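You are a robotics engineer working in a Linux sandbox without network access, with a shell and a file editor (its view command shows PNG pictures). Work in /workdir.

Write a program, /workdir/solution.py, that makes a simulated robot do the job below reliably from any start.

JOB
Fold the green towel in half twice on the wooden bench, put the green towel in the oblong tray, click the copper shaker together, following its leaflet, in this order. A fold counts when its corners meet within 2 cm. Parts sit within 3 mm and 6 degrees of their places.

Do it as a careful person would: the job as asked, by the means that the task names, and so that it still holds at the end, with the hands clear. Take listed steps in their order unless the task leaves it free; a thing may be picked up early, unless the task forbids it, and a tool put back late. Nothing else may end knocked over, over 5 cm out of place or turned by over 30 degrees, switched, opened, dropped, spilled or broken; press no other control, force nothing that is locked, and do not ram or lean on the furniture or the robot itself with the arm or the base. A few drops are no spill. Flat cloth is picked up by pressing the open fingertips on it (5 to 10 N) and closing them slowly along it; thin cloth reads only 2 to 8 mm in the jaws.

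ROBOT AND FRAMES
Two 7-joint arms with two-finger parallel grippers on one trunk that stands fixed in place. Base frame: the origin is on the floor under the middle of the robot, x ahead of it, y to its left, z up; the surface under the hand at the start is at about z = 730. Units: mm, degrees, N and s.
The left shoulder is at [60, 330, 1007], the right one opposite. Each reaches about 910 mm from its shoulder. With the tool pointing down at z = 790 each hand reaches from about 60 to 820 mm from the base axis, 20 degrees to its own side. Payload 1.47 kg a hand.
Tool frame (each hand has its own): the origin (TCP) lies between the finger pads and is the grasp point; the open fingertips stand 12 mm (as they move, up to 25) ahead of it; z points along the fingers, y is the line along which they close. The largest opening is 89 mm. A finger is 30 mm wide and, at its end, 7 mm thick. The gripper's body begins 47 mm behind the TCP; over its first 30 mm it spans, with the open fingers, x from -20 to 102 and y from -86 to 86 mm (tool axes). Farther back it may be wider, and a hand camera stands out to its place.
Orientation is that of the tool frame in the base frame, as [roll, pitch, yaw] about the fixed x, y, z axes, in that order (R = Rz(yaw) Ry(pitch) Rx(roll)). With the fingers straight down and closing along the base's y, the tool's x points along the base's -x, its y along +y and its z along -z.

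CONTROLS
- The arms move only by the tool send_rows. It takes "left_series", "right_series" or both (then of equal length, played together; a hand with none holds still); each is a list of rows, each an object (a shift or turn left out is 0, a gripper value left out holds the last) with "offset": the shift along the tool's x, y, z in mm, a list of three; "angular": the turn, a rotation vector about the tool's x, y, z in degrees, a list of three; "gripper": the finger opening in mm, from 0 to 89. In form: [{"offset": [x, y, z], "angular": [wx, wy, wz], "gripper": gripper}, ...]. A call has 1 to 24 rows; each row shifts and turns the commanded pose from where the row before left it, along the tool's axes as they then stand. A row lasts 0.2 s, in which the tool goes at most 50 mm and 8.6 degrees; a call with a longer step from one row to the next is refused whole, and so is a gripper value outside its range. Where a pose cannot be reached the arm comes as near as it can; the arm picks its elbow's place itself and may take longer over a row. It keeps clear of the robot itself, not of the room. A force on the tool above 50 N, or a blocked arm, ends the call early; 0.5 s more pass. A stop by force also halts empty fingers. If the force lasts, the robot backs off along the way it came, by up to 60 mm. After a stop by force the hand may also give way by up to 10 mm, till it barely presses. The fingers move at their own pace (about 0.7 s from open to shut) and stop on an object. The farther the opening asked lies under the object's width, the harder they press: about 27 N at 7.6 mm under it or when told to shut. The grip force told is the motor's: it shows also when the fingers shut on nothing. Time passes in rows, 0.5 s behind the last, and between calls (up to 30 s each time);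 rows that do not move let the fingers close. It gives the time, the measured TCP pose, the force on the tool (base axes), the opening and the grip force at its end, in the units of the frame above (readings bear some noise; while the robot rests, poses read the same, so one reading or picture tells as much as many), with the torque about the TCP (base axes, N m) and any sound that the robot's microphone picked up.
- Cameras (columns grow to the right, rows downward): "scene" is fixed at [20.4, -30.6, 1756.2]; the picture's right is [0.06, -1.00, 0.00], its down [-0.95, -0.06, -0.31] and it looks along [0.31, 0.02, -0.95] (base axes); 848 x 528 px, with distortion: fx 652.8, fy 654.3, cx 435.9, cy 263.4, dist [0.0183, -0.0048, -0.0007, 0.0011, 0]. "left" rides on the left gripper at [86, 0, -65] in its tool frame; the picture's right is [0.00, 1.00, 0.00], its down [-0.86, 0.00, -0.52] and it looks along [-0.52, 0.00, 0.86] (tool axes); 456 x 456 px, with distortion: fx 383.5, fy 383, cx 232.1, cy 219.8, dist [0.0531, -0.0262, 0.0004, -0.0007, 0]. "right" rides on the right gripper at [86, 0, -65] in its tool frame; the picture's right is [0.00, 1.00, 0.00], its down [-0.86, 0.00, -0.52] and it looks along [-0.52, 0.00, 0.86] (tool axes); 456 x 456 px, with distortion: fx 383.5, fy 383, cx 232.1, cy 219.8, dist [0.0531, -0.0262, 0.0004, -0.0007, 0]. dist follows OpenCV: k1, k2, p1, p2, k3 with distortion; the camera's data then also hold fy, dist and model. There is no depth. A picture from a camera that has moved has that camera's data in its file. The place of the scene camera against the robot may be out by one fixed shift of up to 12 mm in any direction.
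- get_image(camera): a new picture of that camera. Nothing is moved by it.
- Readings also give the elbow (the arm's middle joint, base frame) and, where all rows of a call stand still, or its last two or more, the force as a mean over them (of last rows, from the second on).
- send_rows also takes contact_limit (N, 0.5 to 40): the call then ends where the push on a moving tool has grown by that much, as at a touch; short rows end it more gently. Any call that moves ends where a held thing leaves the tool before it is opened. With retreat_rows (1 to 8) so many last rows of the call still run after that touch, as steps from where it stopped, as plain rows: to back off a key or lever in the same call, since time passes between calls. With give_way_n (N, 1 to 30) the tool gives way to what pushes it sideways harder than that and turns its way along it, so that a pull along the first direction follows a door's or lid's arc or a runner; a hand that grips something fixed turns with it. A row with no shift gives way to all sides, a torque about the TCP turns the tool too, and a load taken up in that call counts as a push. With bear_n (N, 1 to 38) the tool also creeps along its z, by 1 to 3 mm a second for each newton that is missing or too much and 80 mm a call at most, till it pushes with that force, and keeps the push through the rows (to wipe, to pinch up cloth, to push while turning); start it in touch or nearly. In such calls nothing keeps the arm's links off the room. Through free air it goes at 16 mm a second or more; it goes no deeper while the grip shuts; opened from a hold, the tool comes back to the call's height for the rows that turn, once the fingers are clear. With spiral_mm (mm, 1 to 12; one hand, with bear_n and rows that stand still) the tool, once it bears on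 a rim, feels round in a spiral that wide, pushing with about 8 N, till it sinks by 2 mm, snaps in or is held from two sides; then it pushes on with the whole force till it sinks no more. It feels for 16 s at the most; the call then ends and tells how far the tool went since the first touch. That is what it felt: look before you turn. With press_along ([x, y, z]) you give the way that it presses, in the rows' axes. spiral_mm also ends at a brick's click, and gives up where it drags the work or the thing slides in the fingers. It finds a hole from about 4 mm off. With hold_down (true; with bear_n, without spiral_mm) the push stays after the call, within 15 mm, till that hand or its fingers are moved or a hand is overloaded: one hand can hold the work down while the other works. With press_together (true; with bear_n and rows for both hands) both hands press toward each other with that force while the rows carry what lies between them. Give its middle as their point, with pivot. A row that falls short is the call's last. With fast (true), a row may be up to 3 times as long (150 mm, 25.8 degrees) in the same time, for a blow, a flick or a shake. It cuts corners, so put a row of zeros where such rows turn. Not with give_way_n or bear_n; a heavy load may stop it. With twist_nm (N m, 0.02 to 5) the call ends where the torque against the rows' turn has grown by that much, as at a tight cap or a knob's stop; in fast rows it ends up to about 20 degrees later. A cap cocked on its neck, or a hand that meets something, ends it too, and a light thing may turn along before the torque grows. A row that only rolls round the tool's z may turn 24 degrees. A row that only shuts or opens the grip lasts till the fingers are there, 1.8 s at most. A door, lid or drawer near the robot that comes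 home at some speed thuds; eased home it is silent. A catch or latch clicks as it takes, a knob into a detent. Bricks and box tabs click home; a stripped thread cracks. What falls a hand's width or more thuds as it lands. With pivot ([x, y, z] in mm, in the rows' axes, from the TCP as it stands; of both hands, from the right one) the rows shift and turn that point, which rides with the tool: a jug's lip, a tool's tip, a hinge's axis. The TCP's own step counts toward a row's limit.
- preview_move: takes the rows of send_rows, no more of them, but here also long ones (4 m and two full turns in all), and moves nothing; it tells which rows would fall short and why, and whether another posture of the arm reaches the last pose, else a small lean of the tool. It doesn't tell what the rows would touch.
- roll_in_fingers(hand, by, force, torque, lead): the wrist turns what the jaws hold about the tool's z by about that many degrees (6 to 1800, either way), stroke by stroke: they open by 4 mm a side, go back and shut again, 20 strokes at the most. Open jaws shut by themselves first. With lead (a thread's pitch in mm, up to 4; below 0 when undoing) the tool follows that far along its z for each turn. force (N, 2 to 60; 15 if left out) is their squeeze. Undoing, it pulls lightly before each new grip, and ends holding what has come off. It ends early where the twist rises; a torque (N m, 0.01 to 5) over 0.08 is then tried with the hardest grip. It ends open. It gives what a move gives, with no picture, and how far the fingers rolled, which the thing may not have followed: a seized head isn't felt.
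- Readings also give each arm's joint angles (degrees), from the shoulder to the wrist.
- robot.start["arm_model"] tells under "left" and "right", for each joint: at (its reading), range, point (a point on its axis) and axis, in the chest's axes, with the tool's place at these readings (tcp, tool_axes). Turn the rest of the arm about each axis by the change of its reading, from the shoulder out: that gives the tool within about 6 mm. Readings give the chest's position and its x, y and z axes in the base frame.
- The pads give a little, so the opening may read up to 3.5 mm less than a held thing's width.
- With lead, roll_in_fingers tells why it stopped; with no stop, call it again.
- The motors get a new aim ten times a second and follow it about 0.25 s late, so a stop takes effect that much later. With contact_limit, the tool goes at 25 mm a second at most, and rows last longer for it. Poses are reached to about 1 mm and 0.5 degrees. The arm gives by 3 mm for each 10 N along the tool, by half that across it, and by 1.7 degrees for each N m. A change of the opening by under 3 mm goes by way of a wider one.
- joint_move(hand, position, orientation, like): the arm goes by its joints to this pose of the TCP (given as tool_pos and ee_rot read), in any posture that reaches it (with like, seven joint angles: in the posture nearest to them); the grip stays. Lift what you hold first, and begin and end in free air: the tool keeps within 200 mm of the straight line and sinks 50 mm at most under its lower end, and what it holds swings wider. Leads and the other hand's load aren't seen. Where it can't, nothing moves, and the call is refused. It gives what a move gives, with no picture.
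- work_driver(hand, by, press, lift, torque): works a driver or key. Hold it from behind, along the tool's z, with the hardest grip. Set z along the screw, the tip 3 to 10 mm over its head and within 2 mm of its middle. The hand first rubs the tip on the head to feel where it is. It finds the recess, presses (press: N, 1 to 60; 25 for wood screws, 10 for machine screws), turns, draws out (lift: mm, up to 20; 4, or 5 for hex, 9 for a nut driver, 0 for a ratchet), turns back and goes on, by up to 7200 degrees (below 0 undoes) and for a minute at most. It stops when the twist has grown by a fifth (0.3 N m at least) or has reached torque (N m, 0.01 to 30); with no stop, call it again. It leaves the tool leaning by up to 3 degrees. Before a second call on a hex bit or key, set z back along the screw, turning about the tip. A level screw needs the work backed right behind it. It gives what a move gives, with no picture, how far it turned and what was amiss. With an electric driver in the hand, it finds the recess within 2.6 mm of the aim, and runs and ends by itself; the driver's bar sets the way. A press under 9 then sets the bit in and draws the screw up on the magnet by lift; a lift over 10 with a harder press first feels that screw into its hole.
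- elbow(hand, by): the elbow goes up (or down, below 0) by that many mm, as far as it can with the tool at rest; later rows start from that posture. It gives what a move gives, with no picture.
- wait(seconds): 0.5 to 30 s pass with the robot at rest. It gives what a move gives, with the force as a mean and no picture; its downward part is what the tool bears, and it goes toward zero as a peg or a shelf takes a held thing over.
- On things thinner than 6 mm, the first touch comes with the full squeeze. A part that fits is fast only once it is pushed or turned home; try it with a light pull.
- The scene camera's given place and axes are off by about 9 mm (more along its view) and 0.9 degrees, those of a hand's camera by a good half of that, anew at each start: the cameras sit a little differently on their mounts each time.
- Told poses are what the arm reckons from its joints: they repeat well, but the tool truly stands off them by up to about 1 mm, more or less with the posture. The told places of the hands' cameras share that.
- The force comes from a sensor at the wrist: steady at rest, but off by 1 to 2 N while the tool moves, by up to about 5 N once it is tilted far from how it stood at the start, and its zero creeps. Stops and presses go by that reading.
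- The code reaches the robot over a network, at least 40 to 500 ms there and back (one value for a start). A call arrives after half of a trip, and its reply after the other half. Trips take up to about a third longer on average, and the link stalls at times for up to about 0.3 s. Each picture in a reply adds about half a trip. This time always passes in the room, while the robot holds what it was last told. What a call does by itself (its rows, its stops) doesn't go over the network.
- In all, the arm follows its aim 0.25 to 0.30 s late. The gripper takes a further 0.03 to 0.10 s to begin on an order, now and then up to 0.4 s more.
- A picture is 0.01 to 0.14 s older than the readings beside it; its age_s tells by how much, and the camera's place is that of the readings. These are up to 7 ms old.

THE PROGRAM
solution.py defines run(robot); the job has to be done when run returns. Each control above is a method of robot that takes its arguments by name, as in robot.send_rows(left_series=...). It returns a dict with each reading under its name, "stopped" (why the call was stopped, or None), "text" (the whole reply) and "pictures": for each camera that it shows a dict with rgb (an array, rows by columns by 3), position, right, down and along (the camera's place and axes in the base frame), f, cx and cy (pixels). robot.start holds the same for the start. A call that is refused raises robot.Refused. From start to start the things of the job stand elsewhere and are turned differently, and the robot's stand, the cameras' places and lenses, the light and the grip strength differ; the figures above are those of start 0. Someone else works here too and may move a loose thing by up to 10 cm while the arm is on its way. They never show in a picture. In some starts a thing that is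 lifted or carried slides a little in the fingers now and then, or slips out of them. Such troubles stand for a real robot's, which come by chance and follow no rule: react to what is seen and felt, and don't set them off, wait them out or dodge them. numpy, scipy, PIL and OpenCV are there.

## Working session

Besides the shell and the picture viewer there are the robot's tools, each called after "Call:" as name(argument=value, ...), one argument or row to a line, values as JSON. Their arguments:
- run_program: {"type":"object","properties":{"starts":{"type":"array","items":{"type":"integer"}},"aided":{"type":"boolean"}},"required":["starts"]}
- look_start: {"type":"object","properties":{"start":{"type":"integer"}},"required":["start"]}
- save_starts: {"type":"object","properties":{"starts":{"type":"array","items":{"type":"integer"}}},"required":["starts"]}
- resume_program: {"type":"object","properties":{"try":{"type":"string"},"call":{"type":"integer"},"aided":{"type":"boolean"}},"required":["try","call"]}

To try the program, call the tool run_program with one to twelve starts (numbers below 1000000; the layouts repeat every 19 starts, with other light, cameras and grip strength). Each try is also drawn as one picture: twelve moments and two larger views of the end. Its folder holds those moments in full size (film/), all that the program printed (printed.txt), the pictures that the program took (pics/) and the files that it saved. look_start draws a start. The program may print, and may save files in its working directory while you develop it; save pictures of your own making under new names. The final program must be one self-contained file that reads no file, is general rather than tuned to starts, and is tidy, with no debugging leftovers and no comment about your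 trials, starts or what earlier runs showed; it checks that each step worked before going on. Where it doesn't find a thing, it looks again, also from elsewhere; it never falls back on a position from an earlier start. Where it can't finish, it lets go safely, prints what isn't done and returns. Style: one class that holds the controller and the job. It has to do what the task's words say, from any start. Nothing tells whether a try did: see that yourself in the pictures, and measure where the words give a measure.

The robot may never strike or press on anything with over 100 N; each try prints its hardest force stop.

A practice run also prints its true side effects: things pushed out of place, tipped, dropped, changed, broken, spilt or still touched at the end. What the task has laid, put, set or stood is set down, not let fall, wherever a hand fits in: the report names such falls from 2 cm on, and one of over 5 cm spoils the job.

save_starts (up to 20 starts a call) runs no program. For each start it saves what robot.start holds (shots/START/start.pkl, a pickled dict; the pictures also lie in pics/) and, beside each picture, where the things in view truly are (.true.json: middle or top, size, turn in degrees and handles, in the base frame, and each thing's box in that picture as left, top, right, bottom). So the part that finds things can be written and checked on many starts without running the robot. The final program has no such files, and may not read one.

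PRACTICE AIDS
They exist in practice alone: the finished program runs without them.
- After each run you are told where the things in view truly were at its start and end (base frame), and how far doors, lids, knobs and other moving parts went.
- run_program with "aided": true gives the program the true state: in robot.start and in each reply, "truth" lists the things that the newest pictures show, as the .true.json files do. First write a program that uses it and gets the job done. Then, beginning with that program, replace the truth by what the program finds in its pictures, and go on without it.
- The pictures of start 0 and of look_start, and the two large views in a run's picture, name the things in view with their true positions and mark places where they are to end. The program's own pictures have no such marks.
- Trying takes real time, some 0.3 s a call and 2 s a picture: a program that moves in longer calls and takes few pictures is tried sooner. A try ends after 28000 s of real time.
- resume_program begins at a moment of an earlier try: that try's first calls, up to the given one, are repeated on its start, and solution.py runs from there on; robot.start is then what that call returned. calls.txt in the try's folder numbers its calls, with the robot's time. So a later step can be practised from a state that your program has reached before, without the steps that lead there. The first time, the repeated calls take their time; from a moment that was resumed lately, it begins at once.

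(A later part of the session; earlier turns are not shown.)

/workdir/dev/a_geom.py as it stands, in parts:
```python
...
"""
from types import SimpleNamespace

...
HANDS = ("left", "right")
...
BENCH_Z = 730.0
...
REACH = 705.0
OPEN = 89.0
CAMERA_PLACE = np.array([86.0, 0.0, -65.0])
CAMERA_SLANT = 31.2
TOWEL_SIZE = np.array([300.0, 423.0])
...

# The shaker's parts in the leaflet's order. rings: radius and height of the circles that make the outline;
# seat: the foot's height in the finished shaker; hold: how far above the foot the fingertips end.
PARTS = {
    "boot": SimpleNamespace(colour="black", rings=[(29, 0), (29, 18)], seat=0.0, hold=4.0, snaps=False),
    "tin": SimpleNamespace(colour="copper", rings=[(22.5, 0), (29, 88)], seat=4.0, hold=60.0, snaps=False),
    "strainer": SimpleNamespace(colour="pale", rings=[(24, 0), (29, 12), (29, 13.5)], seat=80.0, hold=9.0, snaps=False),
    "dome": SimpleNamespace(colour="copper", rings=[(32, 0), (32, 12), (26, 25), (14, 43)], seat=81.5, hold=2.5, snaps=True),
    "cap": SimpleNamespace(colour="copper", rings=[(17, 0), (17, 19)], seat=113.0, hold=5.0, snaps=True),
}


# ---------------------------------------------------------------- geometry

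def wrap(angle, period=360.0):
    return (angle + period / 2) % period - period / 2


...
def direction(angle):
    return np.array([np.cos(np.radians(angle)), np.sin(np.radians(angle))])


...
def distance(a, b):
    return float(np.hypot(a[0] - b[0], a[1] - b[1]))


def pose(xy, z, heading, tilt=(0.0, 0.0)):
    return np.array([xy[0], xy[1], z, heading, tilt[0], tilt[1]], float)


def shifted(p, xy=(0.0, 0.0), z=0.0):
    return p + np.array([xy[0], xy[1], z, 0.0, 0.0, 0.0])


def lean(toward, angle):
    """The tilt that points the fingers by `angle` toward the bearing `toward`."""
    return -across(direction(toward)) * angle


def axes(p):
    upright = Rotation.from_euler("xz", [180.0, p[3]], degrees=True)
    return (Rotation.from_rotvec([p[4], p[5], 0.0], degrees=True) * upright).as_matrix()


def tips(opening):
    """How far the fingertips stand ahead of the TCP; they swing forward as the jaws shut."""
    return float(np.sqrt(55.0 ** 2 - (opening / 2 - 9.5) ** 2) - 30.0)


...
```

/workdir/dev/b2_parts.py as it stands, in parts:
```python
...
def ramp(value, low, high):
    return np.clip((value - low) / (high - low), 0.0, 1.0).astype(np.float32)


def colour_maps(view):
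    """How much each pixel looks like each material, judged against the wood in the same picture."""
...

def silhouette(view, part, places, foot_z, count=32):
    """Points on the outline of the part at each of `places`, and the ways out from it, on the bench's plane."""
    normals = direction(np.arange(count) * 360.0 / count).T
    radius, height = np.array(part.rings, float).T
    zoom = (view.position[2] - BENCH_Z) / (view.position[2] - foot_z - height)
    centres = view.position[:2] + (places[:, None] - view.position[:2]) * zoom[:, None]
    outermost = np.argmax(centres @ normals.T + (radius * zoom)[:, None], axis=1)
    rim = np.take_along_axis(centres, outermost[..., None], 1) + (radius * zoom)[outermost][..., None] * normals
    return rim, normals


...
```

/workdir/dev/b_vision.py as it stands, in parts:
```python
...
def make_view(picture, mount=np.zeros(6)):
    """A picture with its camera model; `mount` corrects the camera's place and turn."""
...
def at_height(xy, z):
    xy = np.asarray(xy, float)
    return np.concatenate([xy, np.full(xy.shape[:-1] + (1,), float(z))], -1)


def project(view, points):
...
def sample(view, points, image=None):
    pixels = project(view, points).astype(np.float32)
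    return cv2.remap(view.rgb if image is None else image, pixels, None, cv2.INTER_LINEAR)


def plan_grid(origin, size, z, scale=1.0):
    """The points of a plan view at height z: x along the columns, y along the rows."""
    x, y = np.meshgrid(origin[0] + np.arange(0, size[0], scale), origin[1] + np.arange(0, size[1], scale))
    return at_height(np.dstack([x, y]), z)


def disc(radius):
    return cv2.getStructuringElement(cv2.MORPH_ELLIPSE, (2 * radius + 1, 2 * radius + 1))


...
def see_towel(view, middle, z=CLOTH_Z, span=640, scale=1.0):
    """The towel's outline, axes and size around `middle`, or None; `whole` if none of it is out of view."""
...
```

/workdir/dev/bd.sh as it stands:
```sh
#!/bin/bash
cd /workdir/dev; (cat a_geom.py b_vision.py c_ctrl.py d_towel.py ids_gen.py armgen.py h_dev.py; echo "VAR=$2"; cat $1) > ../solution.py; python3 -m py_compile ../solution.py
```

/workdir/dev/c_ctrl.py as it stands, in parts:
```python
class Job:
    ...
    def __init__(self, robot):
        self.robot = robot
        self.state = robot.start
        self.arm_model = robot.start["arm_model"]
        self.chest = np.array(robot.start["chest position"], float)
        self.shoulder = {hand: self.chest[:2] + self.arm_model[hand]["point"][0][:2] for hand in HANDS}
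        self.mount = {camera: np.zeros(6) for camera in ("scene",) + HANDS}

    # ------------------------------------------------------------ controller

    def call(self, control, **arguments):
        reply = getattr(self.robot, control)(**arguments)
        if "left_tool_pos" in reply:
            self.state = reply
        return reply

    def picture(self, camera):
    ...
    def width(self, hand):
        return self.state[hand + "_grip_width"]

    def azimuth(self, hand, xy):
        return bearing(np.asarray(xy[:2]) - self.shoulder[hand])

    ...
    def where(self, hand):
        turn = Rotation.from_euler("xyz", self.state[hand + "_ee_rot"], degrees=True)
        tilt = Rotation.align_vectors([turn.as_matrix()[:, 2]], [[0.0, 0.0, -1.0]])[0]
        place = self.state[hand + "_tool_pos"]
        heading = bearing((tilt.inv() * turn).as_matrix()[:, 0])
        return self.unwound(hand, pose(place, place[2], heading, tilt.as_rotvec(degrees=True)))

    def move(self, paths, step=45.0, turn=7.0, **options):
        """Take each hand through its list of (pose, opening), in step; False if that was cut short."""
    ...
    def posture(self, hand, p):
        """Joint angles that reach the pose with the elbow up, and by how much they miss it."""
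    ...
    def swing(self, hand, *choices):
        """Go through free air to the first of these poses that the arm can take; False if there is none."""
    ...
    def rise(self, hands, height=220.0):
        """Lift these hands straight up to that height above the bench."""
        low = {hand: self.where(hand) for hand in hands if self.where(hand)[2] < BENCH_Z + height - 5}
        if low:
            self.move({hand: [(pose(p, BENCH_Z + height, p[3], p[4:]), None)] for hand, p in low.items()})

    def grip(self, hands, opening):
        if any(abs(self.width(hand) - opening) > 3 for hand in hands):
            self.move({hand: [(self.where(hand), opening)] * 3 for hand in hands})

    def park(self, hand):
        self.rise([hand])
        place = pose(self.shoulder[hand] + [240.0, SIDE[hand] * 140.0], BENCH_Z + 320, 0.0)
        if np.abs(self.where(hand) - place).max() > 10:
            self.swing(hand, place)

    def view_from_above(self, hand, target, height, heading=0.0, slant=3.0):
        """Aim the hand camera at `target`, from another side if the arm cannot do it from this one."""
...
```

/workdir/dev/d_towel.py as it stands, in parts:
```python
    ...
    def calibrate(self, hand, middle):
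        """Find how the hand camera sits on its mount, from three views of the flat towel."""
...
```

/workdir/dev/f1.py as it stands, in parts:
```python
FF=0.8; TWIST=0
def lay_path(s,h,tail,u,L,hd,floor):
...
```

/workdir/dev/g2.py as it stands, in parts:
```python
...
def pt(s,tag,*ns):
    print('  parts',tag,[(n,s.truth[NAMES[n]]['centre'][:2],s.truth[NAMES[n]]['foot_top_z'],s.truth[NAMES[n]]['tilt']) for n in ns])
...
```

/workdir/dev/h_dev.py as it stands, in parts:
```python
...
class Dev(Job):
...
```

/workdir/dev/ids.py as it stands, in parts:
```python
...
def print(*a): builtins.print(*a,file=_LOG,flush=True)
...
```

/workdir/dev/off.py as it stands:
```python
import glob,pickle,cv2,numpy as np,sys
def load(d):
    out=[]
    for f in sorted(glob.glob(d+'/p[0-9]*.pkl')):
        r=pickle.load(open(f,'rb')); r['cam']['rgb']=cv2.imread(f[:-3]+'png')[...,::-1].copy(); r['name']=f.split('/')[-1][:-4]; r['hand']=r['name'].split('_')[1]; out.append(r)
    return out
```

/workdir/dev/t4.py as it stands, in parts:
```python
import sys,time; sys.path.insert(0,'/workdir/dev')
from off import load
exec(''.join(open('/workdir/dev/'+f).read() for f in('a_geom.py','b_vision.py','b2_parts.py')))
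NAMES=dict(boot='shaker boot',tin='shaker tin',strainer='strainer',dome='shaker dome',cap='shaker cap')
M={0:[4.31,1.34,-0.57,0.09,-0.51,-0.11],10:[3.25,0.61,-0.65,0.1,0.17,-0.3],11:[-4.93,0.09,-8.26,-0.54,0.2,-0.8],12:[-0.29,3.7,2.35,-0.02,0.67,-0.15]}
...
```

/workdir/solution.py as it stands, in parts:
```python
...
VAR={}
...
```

View /workdir/my/a.png

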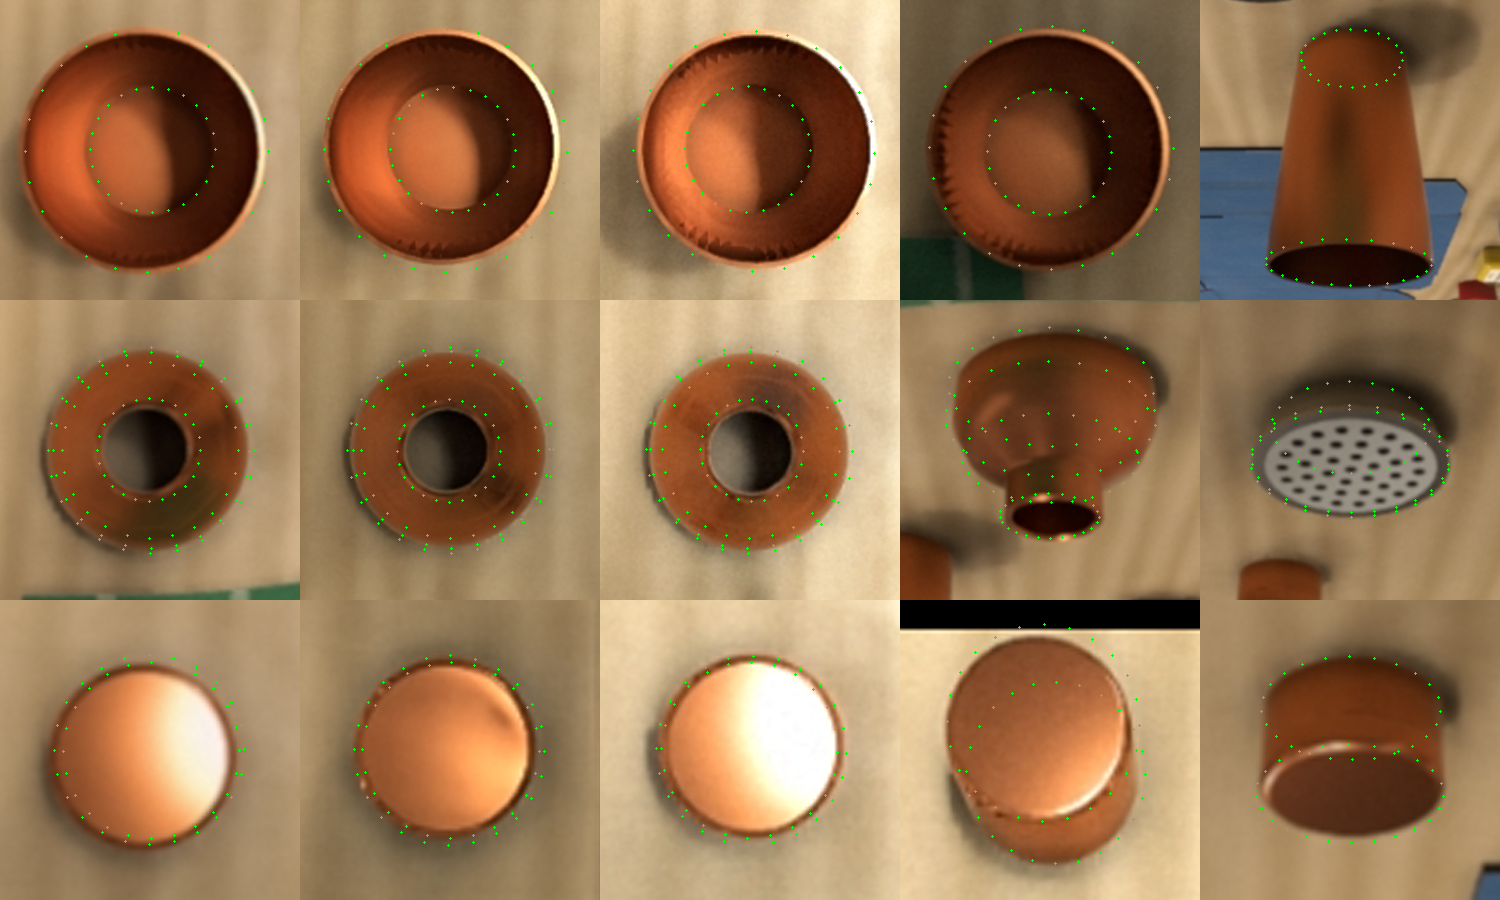

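```bash
cd /workdir/dev && python3 - <<'E'
s=open('a_geom.py').read()
i=s.index("# The shaker's parts"); j=s.index("# ------------------------------------------------",i)
s=s[:i]+'''# The shaker's parts in the leaflet's order. rings: radius and height of the circles that make the outline;
# lip: those of its sharpest edge, across which the colour `mix` rises outward; seat: the foot's height in
# the finished shaker; hold: how far above the foot the fingertips end.
Part = namedtuple("Part", "name colour rings lip mix seat hold snaps")
PARTS = (
    Part("boot", "black", [(29, 0), (29, 18)], [(29, 0), (29, 18)], (1, 1, 1), 0.0, 4.0, False),
    Part("tin", "copper", [(22.5, 0), (29, 88)], [(27, 88)], (1, 0, 0), 4.0, 60.0, False),
    Part("strainer", "pale", [(25, 0), (29, 13.5)], [(29, 13)], (1, 0, -1), 80.0, 9.0, False),
    Part("dome", "copper", [(31.5, 0), (31, 12), (25, 25), (14, 43)], [(12.3, 43)], (1, 0, -1), 81.5, 2.5, True),
    Part("cap", "copper", [(17, 0), (16.5, 19)], [(17, 0), (16.5, 18)], (0, 1, 1), 113.0, 5.0, True),
)


'''+s[j:]
s=s.replace("from types import","from collections import namedtuple\nfrom types import")
open('a_geom.py','w').write(s)
s=open('b2_parts.py').read()
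i=s.index("def silhouette")
s=s[:i]+'''def silhouette(view, rings, places, count=32):
    """Points on the outline of a round thing at each of `places`, and the ways out from it, on the bench's plane."""
    normals = direction(np.arange(count) * 360.0 / count).T
    radius, height = np.array(rings, float).T
    zoom = (view.position[2] - BENCH_Z) / (view.position[2] - BENCH_Z - height)
    centres = view.position[:2] + (places[:, None] - view.position[:2]) * zoom[:, None]
    outermost = np.argmax(centres @ normals.T + (radius * zoom)[:, None], axis=1)
    rim = np.take_along_axis(centres, outermost[..., None], 1) + (radius * zoom)[outermost][..., None] * normals
    return rim, normals


def likeness(view, colour, rings, places):
    """For each place, how well the outline of these rings parts the given colour from others, from 0 to 1."""
    rim, normals = silhouette(view, rings, places)
    inner, outer = (sample(view, at_height(rim + way * normals, BENCH_Z), colour) for way in (-2.5, 2.5))
    core = sample(view, at_height((rim + rim.mean(1, keepdims=True)) / 2, BENCH_Z), colour)
    return np.maximum(inner - outer, 0).mean(1) * (0.8 + 0.2 * core.mean(1))


def fit_lip(view, part, place, foot):
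    """`place` moved so that the part's lip falls on its edge in the picture, and the share of it that does."""
    image = cv2.GaussianBlur(view.rgb.astype(np.float32) @ np.float32(part.mix), (0, 0), 0.7)
    rings, ways = np.add(part.lip, (0, foot)), np.arange(-4.0, 4.1, 0.25)
    for _ in range(3):
        rim, normals = silhouette(view, rings, place[None], 72)
        moved = silhouette(view, rings, place + np.eye(2), 72)[0]
        slopes = np.column_stack([*((moved - rim) * normals).sum(-1), np.ones(72)])
        profiles = sample(view, at_height(rim[0][:, None] + ways[:, None] * normals[:, None], BENCH_Z), image)
        rises = np.maximum(np.gradient(profiles, axis=1), 1e-3)
        weights = (rises / rises.max(1, keepdims=True)) ** 6
        edges = weights @ ways / weights.sum(1)
        trust = ramp(rises.max(1), 0.0, np.median(rises.max(1)) / 2)
        fit = least_squares(lambda x: trust * (slopes @ x - edges), np.zeros(3), loss="cauchy", f_scale=0.4)
        place = place + fit.x[:2]
    return place, np.mean(trust * (np.abs(slopes @ fit.x - edges) < 0.8)), fit.x[2]
'''
open('b2_parts.py','w').write(s)
E
cat > t3.py <<'E'
import sys,time; sys.path.insert(0,'/workdir/dev')
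from off import load
exec(''.join(open('/workdir/dev/'+f).read() for f in('a_geom.py','b_vision.py','b2_parts.py')))
NAMES=dict(boot='shaker boot',tin='shaker tin',strainer='strainer',dome='shaker dome',cap='shaker cap')
M={0:[4.31,1.34,-0.57,0.09,-0.51,-0.11],10:[3.25,0.61,-0.65,0.1,0.17,-0.3],11:[-4.93,0.09,-8.26,-0.54,0.2,-0.8],12:[-0.29,3.7,2.35,-0.02,0.67,-0.15]}
for k in (0,10,11,12):
    R=load(f'/workdir/runs/006_start{k}')
    for r in R[12:]:
        v=make_view(r['cam'],np.array(M[k])); o=[]; T=r['truth']
        for p in PARTS:
            n=p.name; c=np.array(T[NAMES[n]]['centre']); px=project(v,c)
            if not ((px>70).all() and (px<386).all()): continue
            a=fit_lip(v,p,c[:2]+[1,-1],0); e=a[0]-c[:2]
            o.append(f"{n[0]} {e[0]:.1f},{e[1]:.1f} e{a[1]:.1f} g{a[2]:.1f}")
        print(k,r['name'][1:4],' | '.join(x for x in o if x).replace('0.','.'))
E
python3 t3.py
```

```text
0 013 b 3.7,.1 e.8 g-.3 | t 3.8,-.6 e.8 g1.0 | s 3.4,-.4 e.9 g1.2 | d 3.2,-.4 e.8 g-1.4 | c 2.9,-1.4 e.8 g.6
0 014 b 1.4,1.1 e.9 g-.4 | t 1.8,.7 e.8 g1.2 | s 2.0,-.3 e.6 g1.8 | d 1.8,.9 e.8 g-1.6 | c 1.3,.0 e.8 g.3
0 015 b 1.5,1.0 e.8 g.1
0 016 b .7,1.2 e.9 g.1 | t 1.5,-.0 e.9 g1.5
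0 017 s .7,1.7 e1.0 g.7
0 018 b .7,-.6 e.8 g.1 | d 1.2,-.2 e.9 g-.9
0 019 s 1.0,2.7 e1.0 g.4 | c 1.1,1.3 e.9 g.6
10 013 b .1,.1 e.9 g-.5 | t .8,.6 e.6 g-.1 | s 1.7,.3 e1.0 g-.1 | d -2.0,.9 e.8 g-1.1 | c 1.8,.7 e.8 g-.1
10 014 b .4,-1.3 e1.0 g-.8 | t 1.6,-.4 e.7 g.1 | s 2.0,-.8 e.9 g-.5 | d -1.4,-1.4 e.8 g-1.3 | c 2.6,-.0 e.9 g-.2
10 015 b 1.0,-.4 e.8 g-.8 | d -2.0,1.8 e.8 g-.7
10 016 t 1.2,-.9 e.9 g-.3
10 017 s 1.2,-.1 e.9 g-.5 | c 2.4,1.6 e.7 g-.3
10 018 b 3.0,-1.8 e.5 g-.8 | d 1.1,-.1 e1.0 g-1.1
10 019 s -.5,-2.0 e.9 g-.7 | c .8,-.2 e.8 g-.1
11 013 b .1,.1 e.8 g-.2 | t -1.4,1.6 e.8 g1.0 | s -.9,-2.2 e1.0 g.5 | d .3,2.9 e.9 g-1.1 | c .4,-1.8 e1.0 g.6
11 014 b -.1,-.5 e.9 g-.5 | t -1.6,1.3 e.9 g.7 | s -.5,-2.7 e.9 g.1 | d .3,-.4 e.9 g-1.5 | c 1.1,-1.0 e.8 g.2
11 015 b -.3,.3 e.8 g-.3 | s -.8,-2.0 e.7 g-.0 | c .9,-1.0 e.7 g-.0
11 016 t -.5,-.6 e1.0 g.6
11 017 b -.5,1.8 e1.0 g-.4 | s -.6,-.6 e1.0 g-.0
11 018 d .5,.6 e1.0 g-.8
11 019 b -1.5,.3 e.9 g-.4 | c -.0,-.7 e.8 g.2
12 013 b .6,-.7 e.9 g-.5 | t 1.0,.1 e1.0 g-.3 | s 1.9,.4 e.9 g1.5 | d -.5,-.2 e1.0 g-.9 | c -.2,-1.0 e.8 g.5
12 014 b .6,-.7 e.9 g-.6 | t 1.2,.7 e.8 g-.0 | s 3.1,-1.1 e.5 g1.9 | d .5,-1.4 e.8 g-1.7 | c .5,.7 e.9 g.2
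12 015 b .3,-.1 e.8 g-.3 | s 1.7,1.0 e.7 g.6 | c .9,.1 e.8 g-.3
12 016 t 1.0,.6 e.8 g.6
12 017 b -.2,-.3 e.8 g-.4 | s 1.0,.8 e1.0 g.3
12 018 d .8,.2 e1.0 g-1.1 | c 1.4,-.0 e.7 g.1
12 019 b .4,-.8 e.9 g-.4 | d -.4,-.8 e.6 g-.5 | c .8,-.2 e.7 g.2
```

```bash
cd /workdir/dev && python3 - <<'E'
s=open('a_geom.py').read()
s=s.replace("[(27, 88)], (1, 0, 0), 4.0","[(27.5, 88)], (1, 0, 0), 4.0").replace("80.0, 9.0, False","80.0, 7.0, False").replace("[(12.3, 43)]","[(11.5, 43)]")
open('a_geom.py','w').write(s)
s=open('b2_parts.py').read()
s=s.replace('''    inner, outer = (sample(view, at_height(rim + way * normals, BENCH_Z), colour) for way in (-2.5, 2.5))
''','''    inner, close, outer = (sample(view, at_height(rim + way * normals, BENCH_Z), colour) for way in (-3.5, -1.0, 2.5))
''').replace("np.maximum(inner - outer, 0).mean(1)","np.maximum(np.maximum(inner, close) - outer, 0).mean(1)")
s=s.replace("< 0.8)), fit.x[2]","< 0.8))")
s+='''

def outline_rings(part, stacked):
    """The rings of the part on the bench, or of all that has its colour once it tops the shaker."""
    if not stacked:
        return np.array(part.rings, float)
    below = PARTS[:PARTS.index(part) + 1]
    return np.concatenate([np.add(other.rings, (0, other.seat)) for other in below if other.colour == part.colour])


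def see_parts(views, parts, top, around, span, least):
    """The places of those `parts` that stand upright within `span` of `around`; `top` tops the shaker."""
    colours = [colour_maps(view) for view in views]
    grid = plan_grid(np.asarray(around) - span, (2 * span, 2 * span), BENCH_Z, min(3.0, span / 12))
    found = {}
    for part in parts:
        rings = outline_rings(part, part == top)
        middles = grid + [0.0, 0.0, rings[-len(part.rings):, 1].mean()]
        likely = sum(sample(view, middles, cv2.blur(colour[part.colour], (61, 61)))
                     for view, colour in zip(views, colours)) > 0.05
        for place in found.values():
            likely &= np.linalg.norm(grid[..., :2] - place, axis=2) > 25 + part.rings[0][0]
        places = grid[likely][:30000, :2]
        if len(places):
            scores = [likeness(view, colour[part.colour], rings, places) for view, colour in zip(views, colours)]
            scores = np.sort(scores, axis=0)[-2:].mean(0)
            DBG(part.name, places[np.argmax(scores)], scores.max())
            if scores.max() > least:
                found[part.name] = places[np.argmax(scores)]
    return found


def see_leaflet(view, around):
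    """Points of the bench that the leaflet stands on or hides, beyond `around`."""
    grid = plan_grid(np.asarray(around) - [0.0, 350.0], (400, 700), BENCH_Z, 2.0)
    paper = (sample(view, grid, colour_maps(view)["pale"]) > 0.3).astype(np.uint8)
    outlines = cv2.findContours(cv2.morphologyEx(paper, cv2.MORPH_OPEN, disc(1)), cv2.RETR_EXTERNAL,
                                cv2.CHAIN_APPROX_NONE)[0]
    sheets = [line[:, 0] for line in outlines if cv2.contourArea(line) > 1500]
    return np.concatenate([np.zeros((0, 2))] + [grid[line[:, 1], line[:, 0], :2] for line in sheets])
'''
open('b2_parts.py','w').write(s)
s=open('a_geom.py').read()
if 'def room' not in s:
    s+='''

def room(p, points, back, ahead, aside):
    """The least distance of these points from a rectangle round the pose; below 0 inside it."""
    offsets = np.reshape(points, (-1, 2)) - p[:2]
    along, sideways = offsets @ direction(p[3]), np.abs(offsets @ direction(p[3] + 90))
    return float(np.max([along - ahead, -back - along, sideways - aside], axis=0).min(initial=1000.0))
'''
open('a_geom.py','w').write(s)
s=open('c_ctrl.py').read()
s=s.replace('''("scene",) + HANDS}
''','''("scene",) + HANDS}
        self.places = {}
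        self.leaflet = np.zeros((0, 2))
        self.snaps = 0
''').replace('''            self.state = reply
''','''            self.state = reply
        self.snaps += any(line.startswith("heard") and "snap" in line for line in reply["text"].splitlines())
''')
open('c_ctrl.py','w').write(s)
E
cat > e_shaker.py <<'E'

    # ------------------------------------------------------------ shaker

    def find_parts(self, top, around):
        """Look for the shaker, built up to `top`, and the parts still to come; True if it and the next are seen."""
        wanted = PARTS[PARTS.index(top):]
        self.places = {}
        for shift in ((0, 0), (0, 280), (0, -280), (-100, 100)):
            spot = np.asarray(around) + shift
            out = self.azimuth("right", spot)
            views = [make_view(self.view_from_above("right", spot, height, out + turn, slant), self.mount["right"])
                     for height, turn, slant in ((400, -110, 27.0), (480, 0, 0.0), (400, 110, 27.0))]
            self.leaflet = np.concatenate([self.leaflet, see_leaflet(views[1], spot)])
            self.places = {**see_parts(views, wanted, top, spot, 330, 0.5), **self.places}
            if all(part.name in self.places for part in wanted[:2]):
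                return True
        return False

    def overhead(self, part, stacked, heading):
        """The pose that has the right hand's camera straight above the part, and what the hand holds aside."""
        p = pose((0, 0), 0, heading, lean(heading, 14.0))
        camera = at_height(self.places[part.name], BENCH_Z + outline_rings(part, stacked)[-1, 1] + 215)
        p[:3] = camera - axes(p) @ CAMERA_PLACE
        return p

    def sight(self, part, stacked):
        """Take the part's exact place from a picture from overhead; False if it is no longer there."""
        view = self.look("right")
        found = see_parts([view], [part], part if stacked else None, self.places[part.name], 15, 0.3)
        if not found:
            return False
        self.places[part.name], share = fit_lip(view, part, found[part.name], part.seat * stacked)
        self.pt(f"sight share {share:.2f}", part)
        return share > 0.5

    def choose_heading(self, part, top, failed):
        """The heading with which the hand has most room at the part and at the shaker."""
        here, there = self.places[part.name], self.places[top.name]
        others = [place for name, place in self.places.items() if name != part.name]
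        out = self.azimuth("right", (here + there) / 2)

        def merit(heading):
            pick, put = pose(here, 0, heading), pose(there, 0, heading)
            body = min(room(pick, self.leaflet, 30, 115, 86) + 25, room(put, self.leaflet, 30, 115, 86) + 55)
            if top.name != "boot":
                body = min(body, room(pick, there, 25, 115, 86) - 32)
            fingers = room(pick, others, 15, 15, 50) - 32
            tried = sum(abs(wrap(heading - other, 180)) < 30 for other in failed)
            return 3 * min(body, 35) + min(fingers, 20) - 40 * tried - abs(heading - out) / 15

        for heading in sorted(out + np.arange(-150, 151, 10), key=merit, reverse=True):
            if all(self.posture("right", self.overhead(thing, thing == top, heading))[1] < 2 for thing in (part, top)):
                return heading
        return out

    def settle(self, p):
        """Bring the right hand to the pose, and once or twice more if it stops beside it."""
        for _ in range(3):
            if not self.move({"right": [(p, None)]}, step=20):
                return False
            if distance(self.where("right"), p) < 0.6:
                break
        return True

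    def pick(self, part, heading):
        """Grip the part from above and lift it; False if it is not in the hand then."""
        size = 2 * max(part.rings)[0]
        look = self.overhead(part, False, heading)
        self.rise(["right"], CLEAR)
        self.swing("right", pose(look, BENCH_Z + CLEAR, heading, look[4:]))
        if not self.sight(part, False):
            return False
        grasp = pose(self.places[part.name], BENCH_Z + part.hold + tips(size), heading)
        self.move({"right": [(pose(grasp, BENCH_Z + CLEAR, heading), size + 18)]})
        down = (self.move({"right": [(shifted(grasp, z=15), None)]}, step=20, contact_limit=5)
                and self.move({"right": [(grasp, None)]}, step=5, contact_limit=5))
        if down and self.settle(grasp):
            self.move({"right": [(self.where("right"), width) for width in (size + 4, size - 12, size - 12)]})
            self.pt("gripped", part)
            if abs(self.width("right") - size) < 5:
                self.move({"right": [(shifted(self.where("right"), z=15), None)]}, step=10)
                return abs(self.width("right") - size) < 5
        return False

    def insert(self, part, top, heading):
        """Carry the held part over the shaker and lower it into its seat; False if it has not gone in."""
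        size = 2 * max(part.rings)[0]
        on_rim = BENCH_Z + outline_rings(top, True)[-1, 1] + part.hold + tips(size)
        look = self.overhead(top, True, heading)
        look[2] = max(look[2], BENCH_Z + 65 + part.hold + tips(size))
        here = self.where("right")
        if not self.move({"right": [(pose(here, look[2], heading), None), (look, None)]}, step=25):
            return False
        for _ in range(3):
            if not self.sight(top, True) or abs(self.width("right") - size) > 5:
                return False
            seat = pose(self.places[top.name] + self.bias(part), on_rim, heading)
            self.settle(shifted(seat, z=14)); self.pt("above", part, top)
            self.move({"right": [(shifted(seat, z=-17), None)]}, step=2, contact_limit=4); self.pt(f"touch {self.where('right')[2] - on_rim:.1f}", part, top)
            if self.where("right")[2] > on_rim - 4.5:
                self.move({"right": [(self.where("right"), None)] * 6}, bear_n=9, spiral_mm=4); self.pt(f"spiral {self.where('right')[2] - on_rim:.1f}", part, top)
            if self.where("right")[2] <= on_rim - 4.5:
                return abs(self.width("right") - size) < 5
            self.move({"right": [(shifted(self.where("right"), z=25), None), (look, None)]}, step=15)
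        return False

    def let_go(self):
        """Open the right hand a little and take it straight up."""
        self.grip(["right"], min(self.width("right") + 18, OPEN))
        self.rise(["right"], CLEAR + 20)

    def press_home(self, part, heading, snaps):
        """Press on the part till it snaps, if it is one that does; True if its top then stands where it should."""
        level = BENCH_Z + outline_rings(part, True)[-1, 1] + tips(10)
        p = pose(self.places[part.name], level, heading)
        self.grip(["right"], 10)
        self.settle(shifted(p, z=18))
        self.move({"right": [(shifted(p, z=-8), None)]}, step=2, contact_limit=3)
        for force in (18, 28, 36) if part.snaps else (6,):
            self.move({"right": [(self.where("right"), None)] * 10}, bear_n=force)
            if self.snaps > snaps:
                break
        miss = self.where("right")[2] - level
        self.rise(["right"], CLEAR + 20); self.pt(f"pressed {miss:.1f} snaps {self.snaps - snaps}", part)
        return abs(miss) < 3 and (self.snaps > snaps or not part.snaps)
E
cat > g3.py <<'E'
def run(robot):
    s=Dev(robot); k=s.k; h='right'
    V=dict(off=0); V.update(VAR.get(k,{})); print(k,V); s.V=V
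    s.rise(HANDS,330); s.park('right'); s.park('left')
    c=see_towel(s.look('scene'),(550,0),span=1400,scale=3.0); T=c.middle
    s.calibrate('right',T); print(s.mount['right'].round(2))
    around=T+[0,-345]
    s.find_parts(PARTS[0],around); s.pt('survey',*[p for p in PARTS if p.name in s.places])
    L=s.truth.get('shaker leaflet'); print('leaflet',len(s.leaflet),s.leaflet.min(0,initial=9999),L and L['centre'])
    for top,part in zip(PARTS,PARTS[1:]):
        hd=s.choose_heading(part,top,[]); n=s.snaps
        if not s.pick(part,hd): print('FAIL pick'); return
        if not s.insert(part,top,hd): print('FAIL insert'); return
        s.places[part.name]=s.where(h)[:2]; del s.places[top.name]
        s.let_go()
        if part.name!='tin' and not s.press_home(part,hd,n): print('FAIL press'); return
    print('ALL OK')
E
python3 - <<'E'
s=open('/workdir/dev/h_dev.py').read()
s=s.replace("FF=0.8; TWIST=0",'''    def pt(s,tag,*ps):
        o=[]
        for p in ps:
            t=s.truth.get(NAMES[p.name])
            if t: o.append(f"{p.name} {[int(x) for x in t['centre'][:2]+t['foot_top_z']]} t{t['tilt']}"+(f" err{(s.places[p.name]-t['centre'][:2]).round(1).tolist()}" if tag[:2] in('si','su') else ''))
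        print('  parts',tag,' | '.join(o))
    V={}
    def bias(s,part): return s.V.get('off',0)*direction(s.k*47+PARTS.index(part)*100)
def DBG(*a): print('   dbg',*[np.round(x,2) if not isinstance(x,str) else x for x in a])
NAMES=dict(boot='shaker boot',tin='shaker tin',strainer='strainer',dome='shaker dome',cap='shaker cap')
FF=0.8; TWIST=0''')
open('/workdir/dev/h_dev.py','w').write(s)
s=open('/workdir/dev/a_geom.py').read()
s=s.replace("OPEN = 89.0\n","OPEN = 89.0\nCLEAR = 170.0\n")
open('/workdir/dev/a_geom.py','w').write(s)
E
sed -i 's/b_vision.py c_ctrl.py d_towel.py/b_vision.py b2_parts.py c_ctrl.py d_towel.py e_shaker.py/' bd.sh; ./bd.sh g3.py "{13:dict(off=2),17:dict(off=3),6:dict(off=2.5)}"
```

```text
(no output)
```

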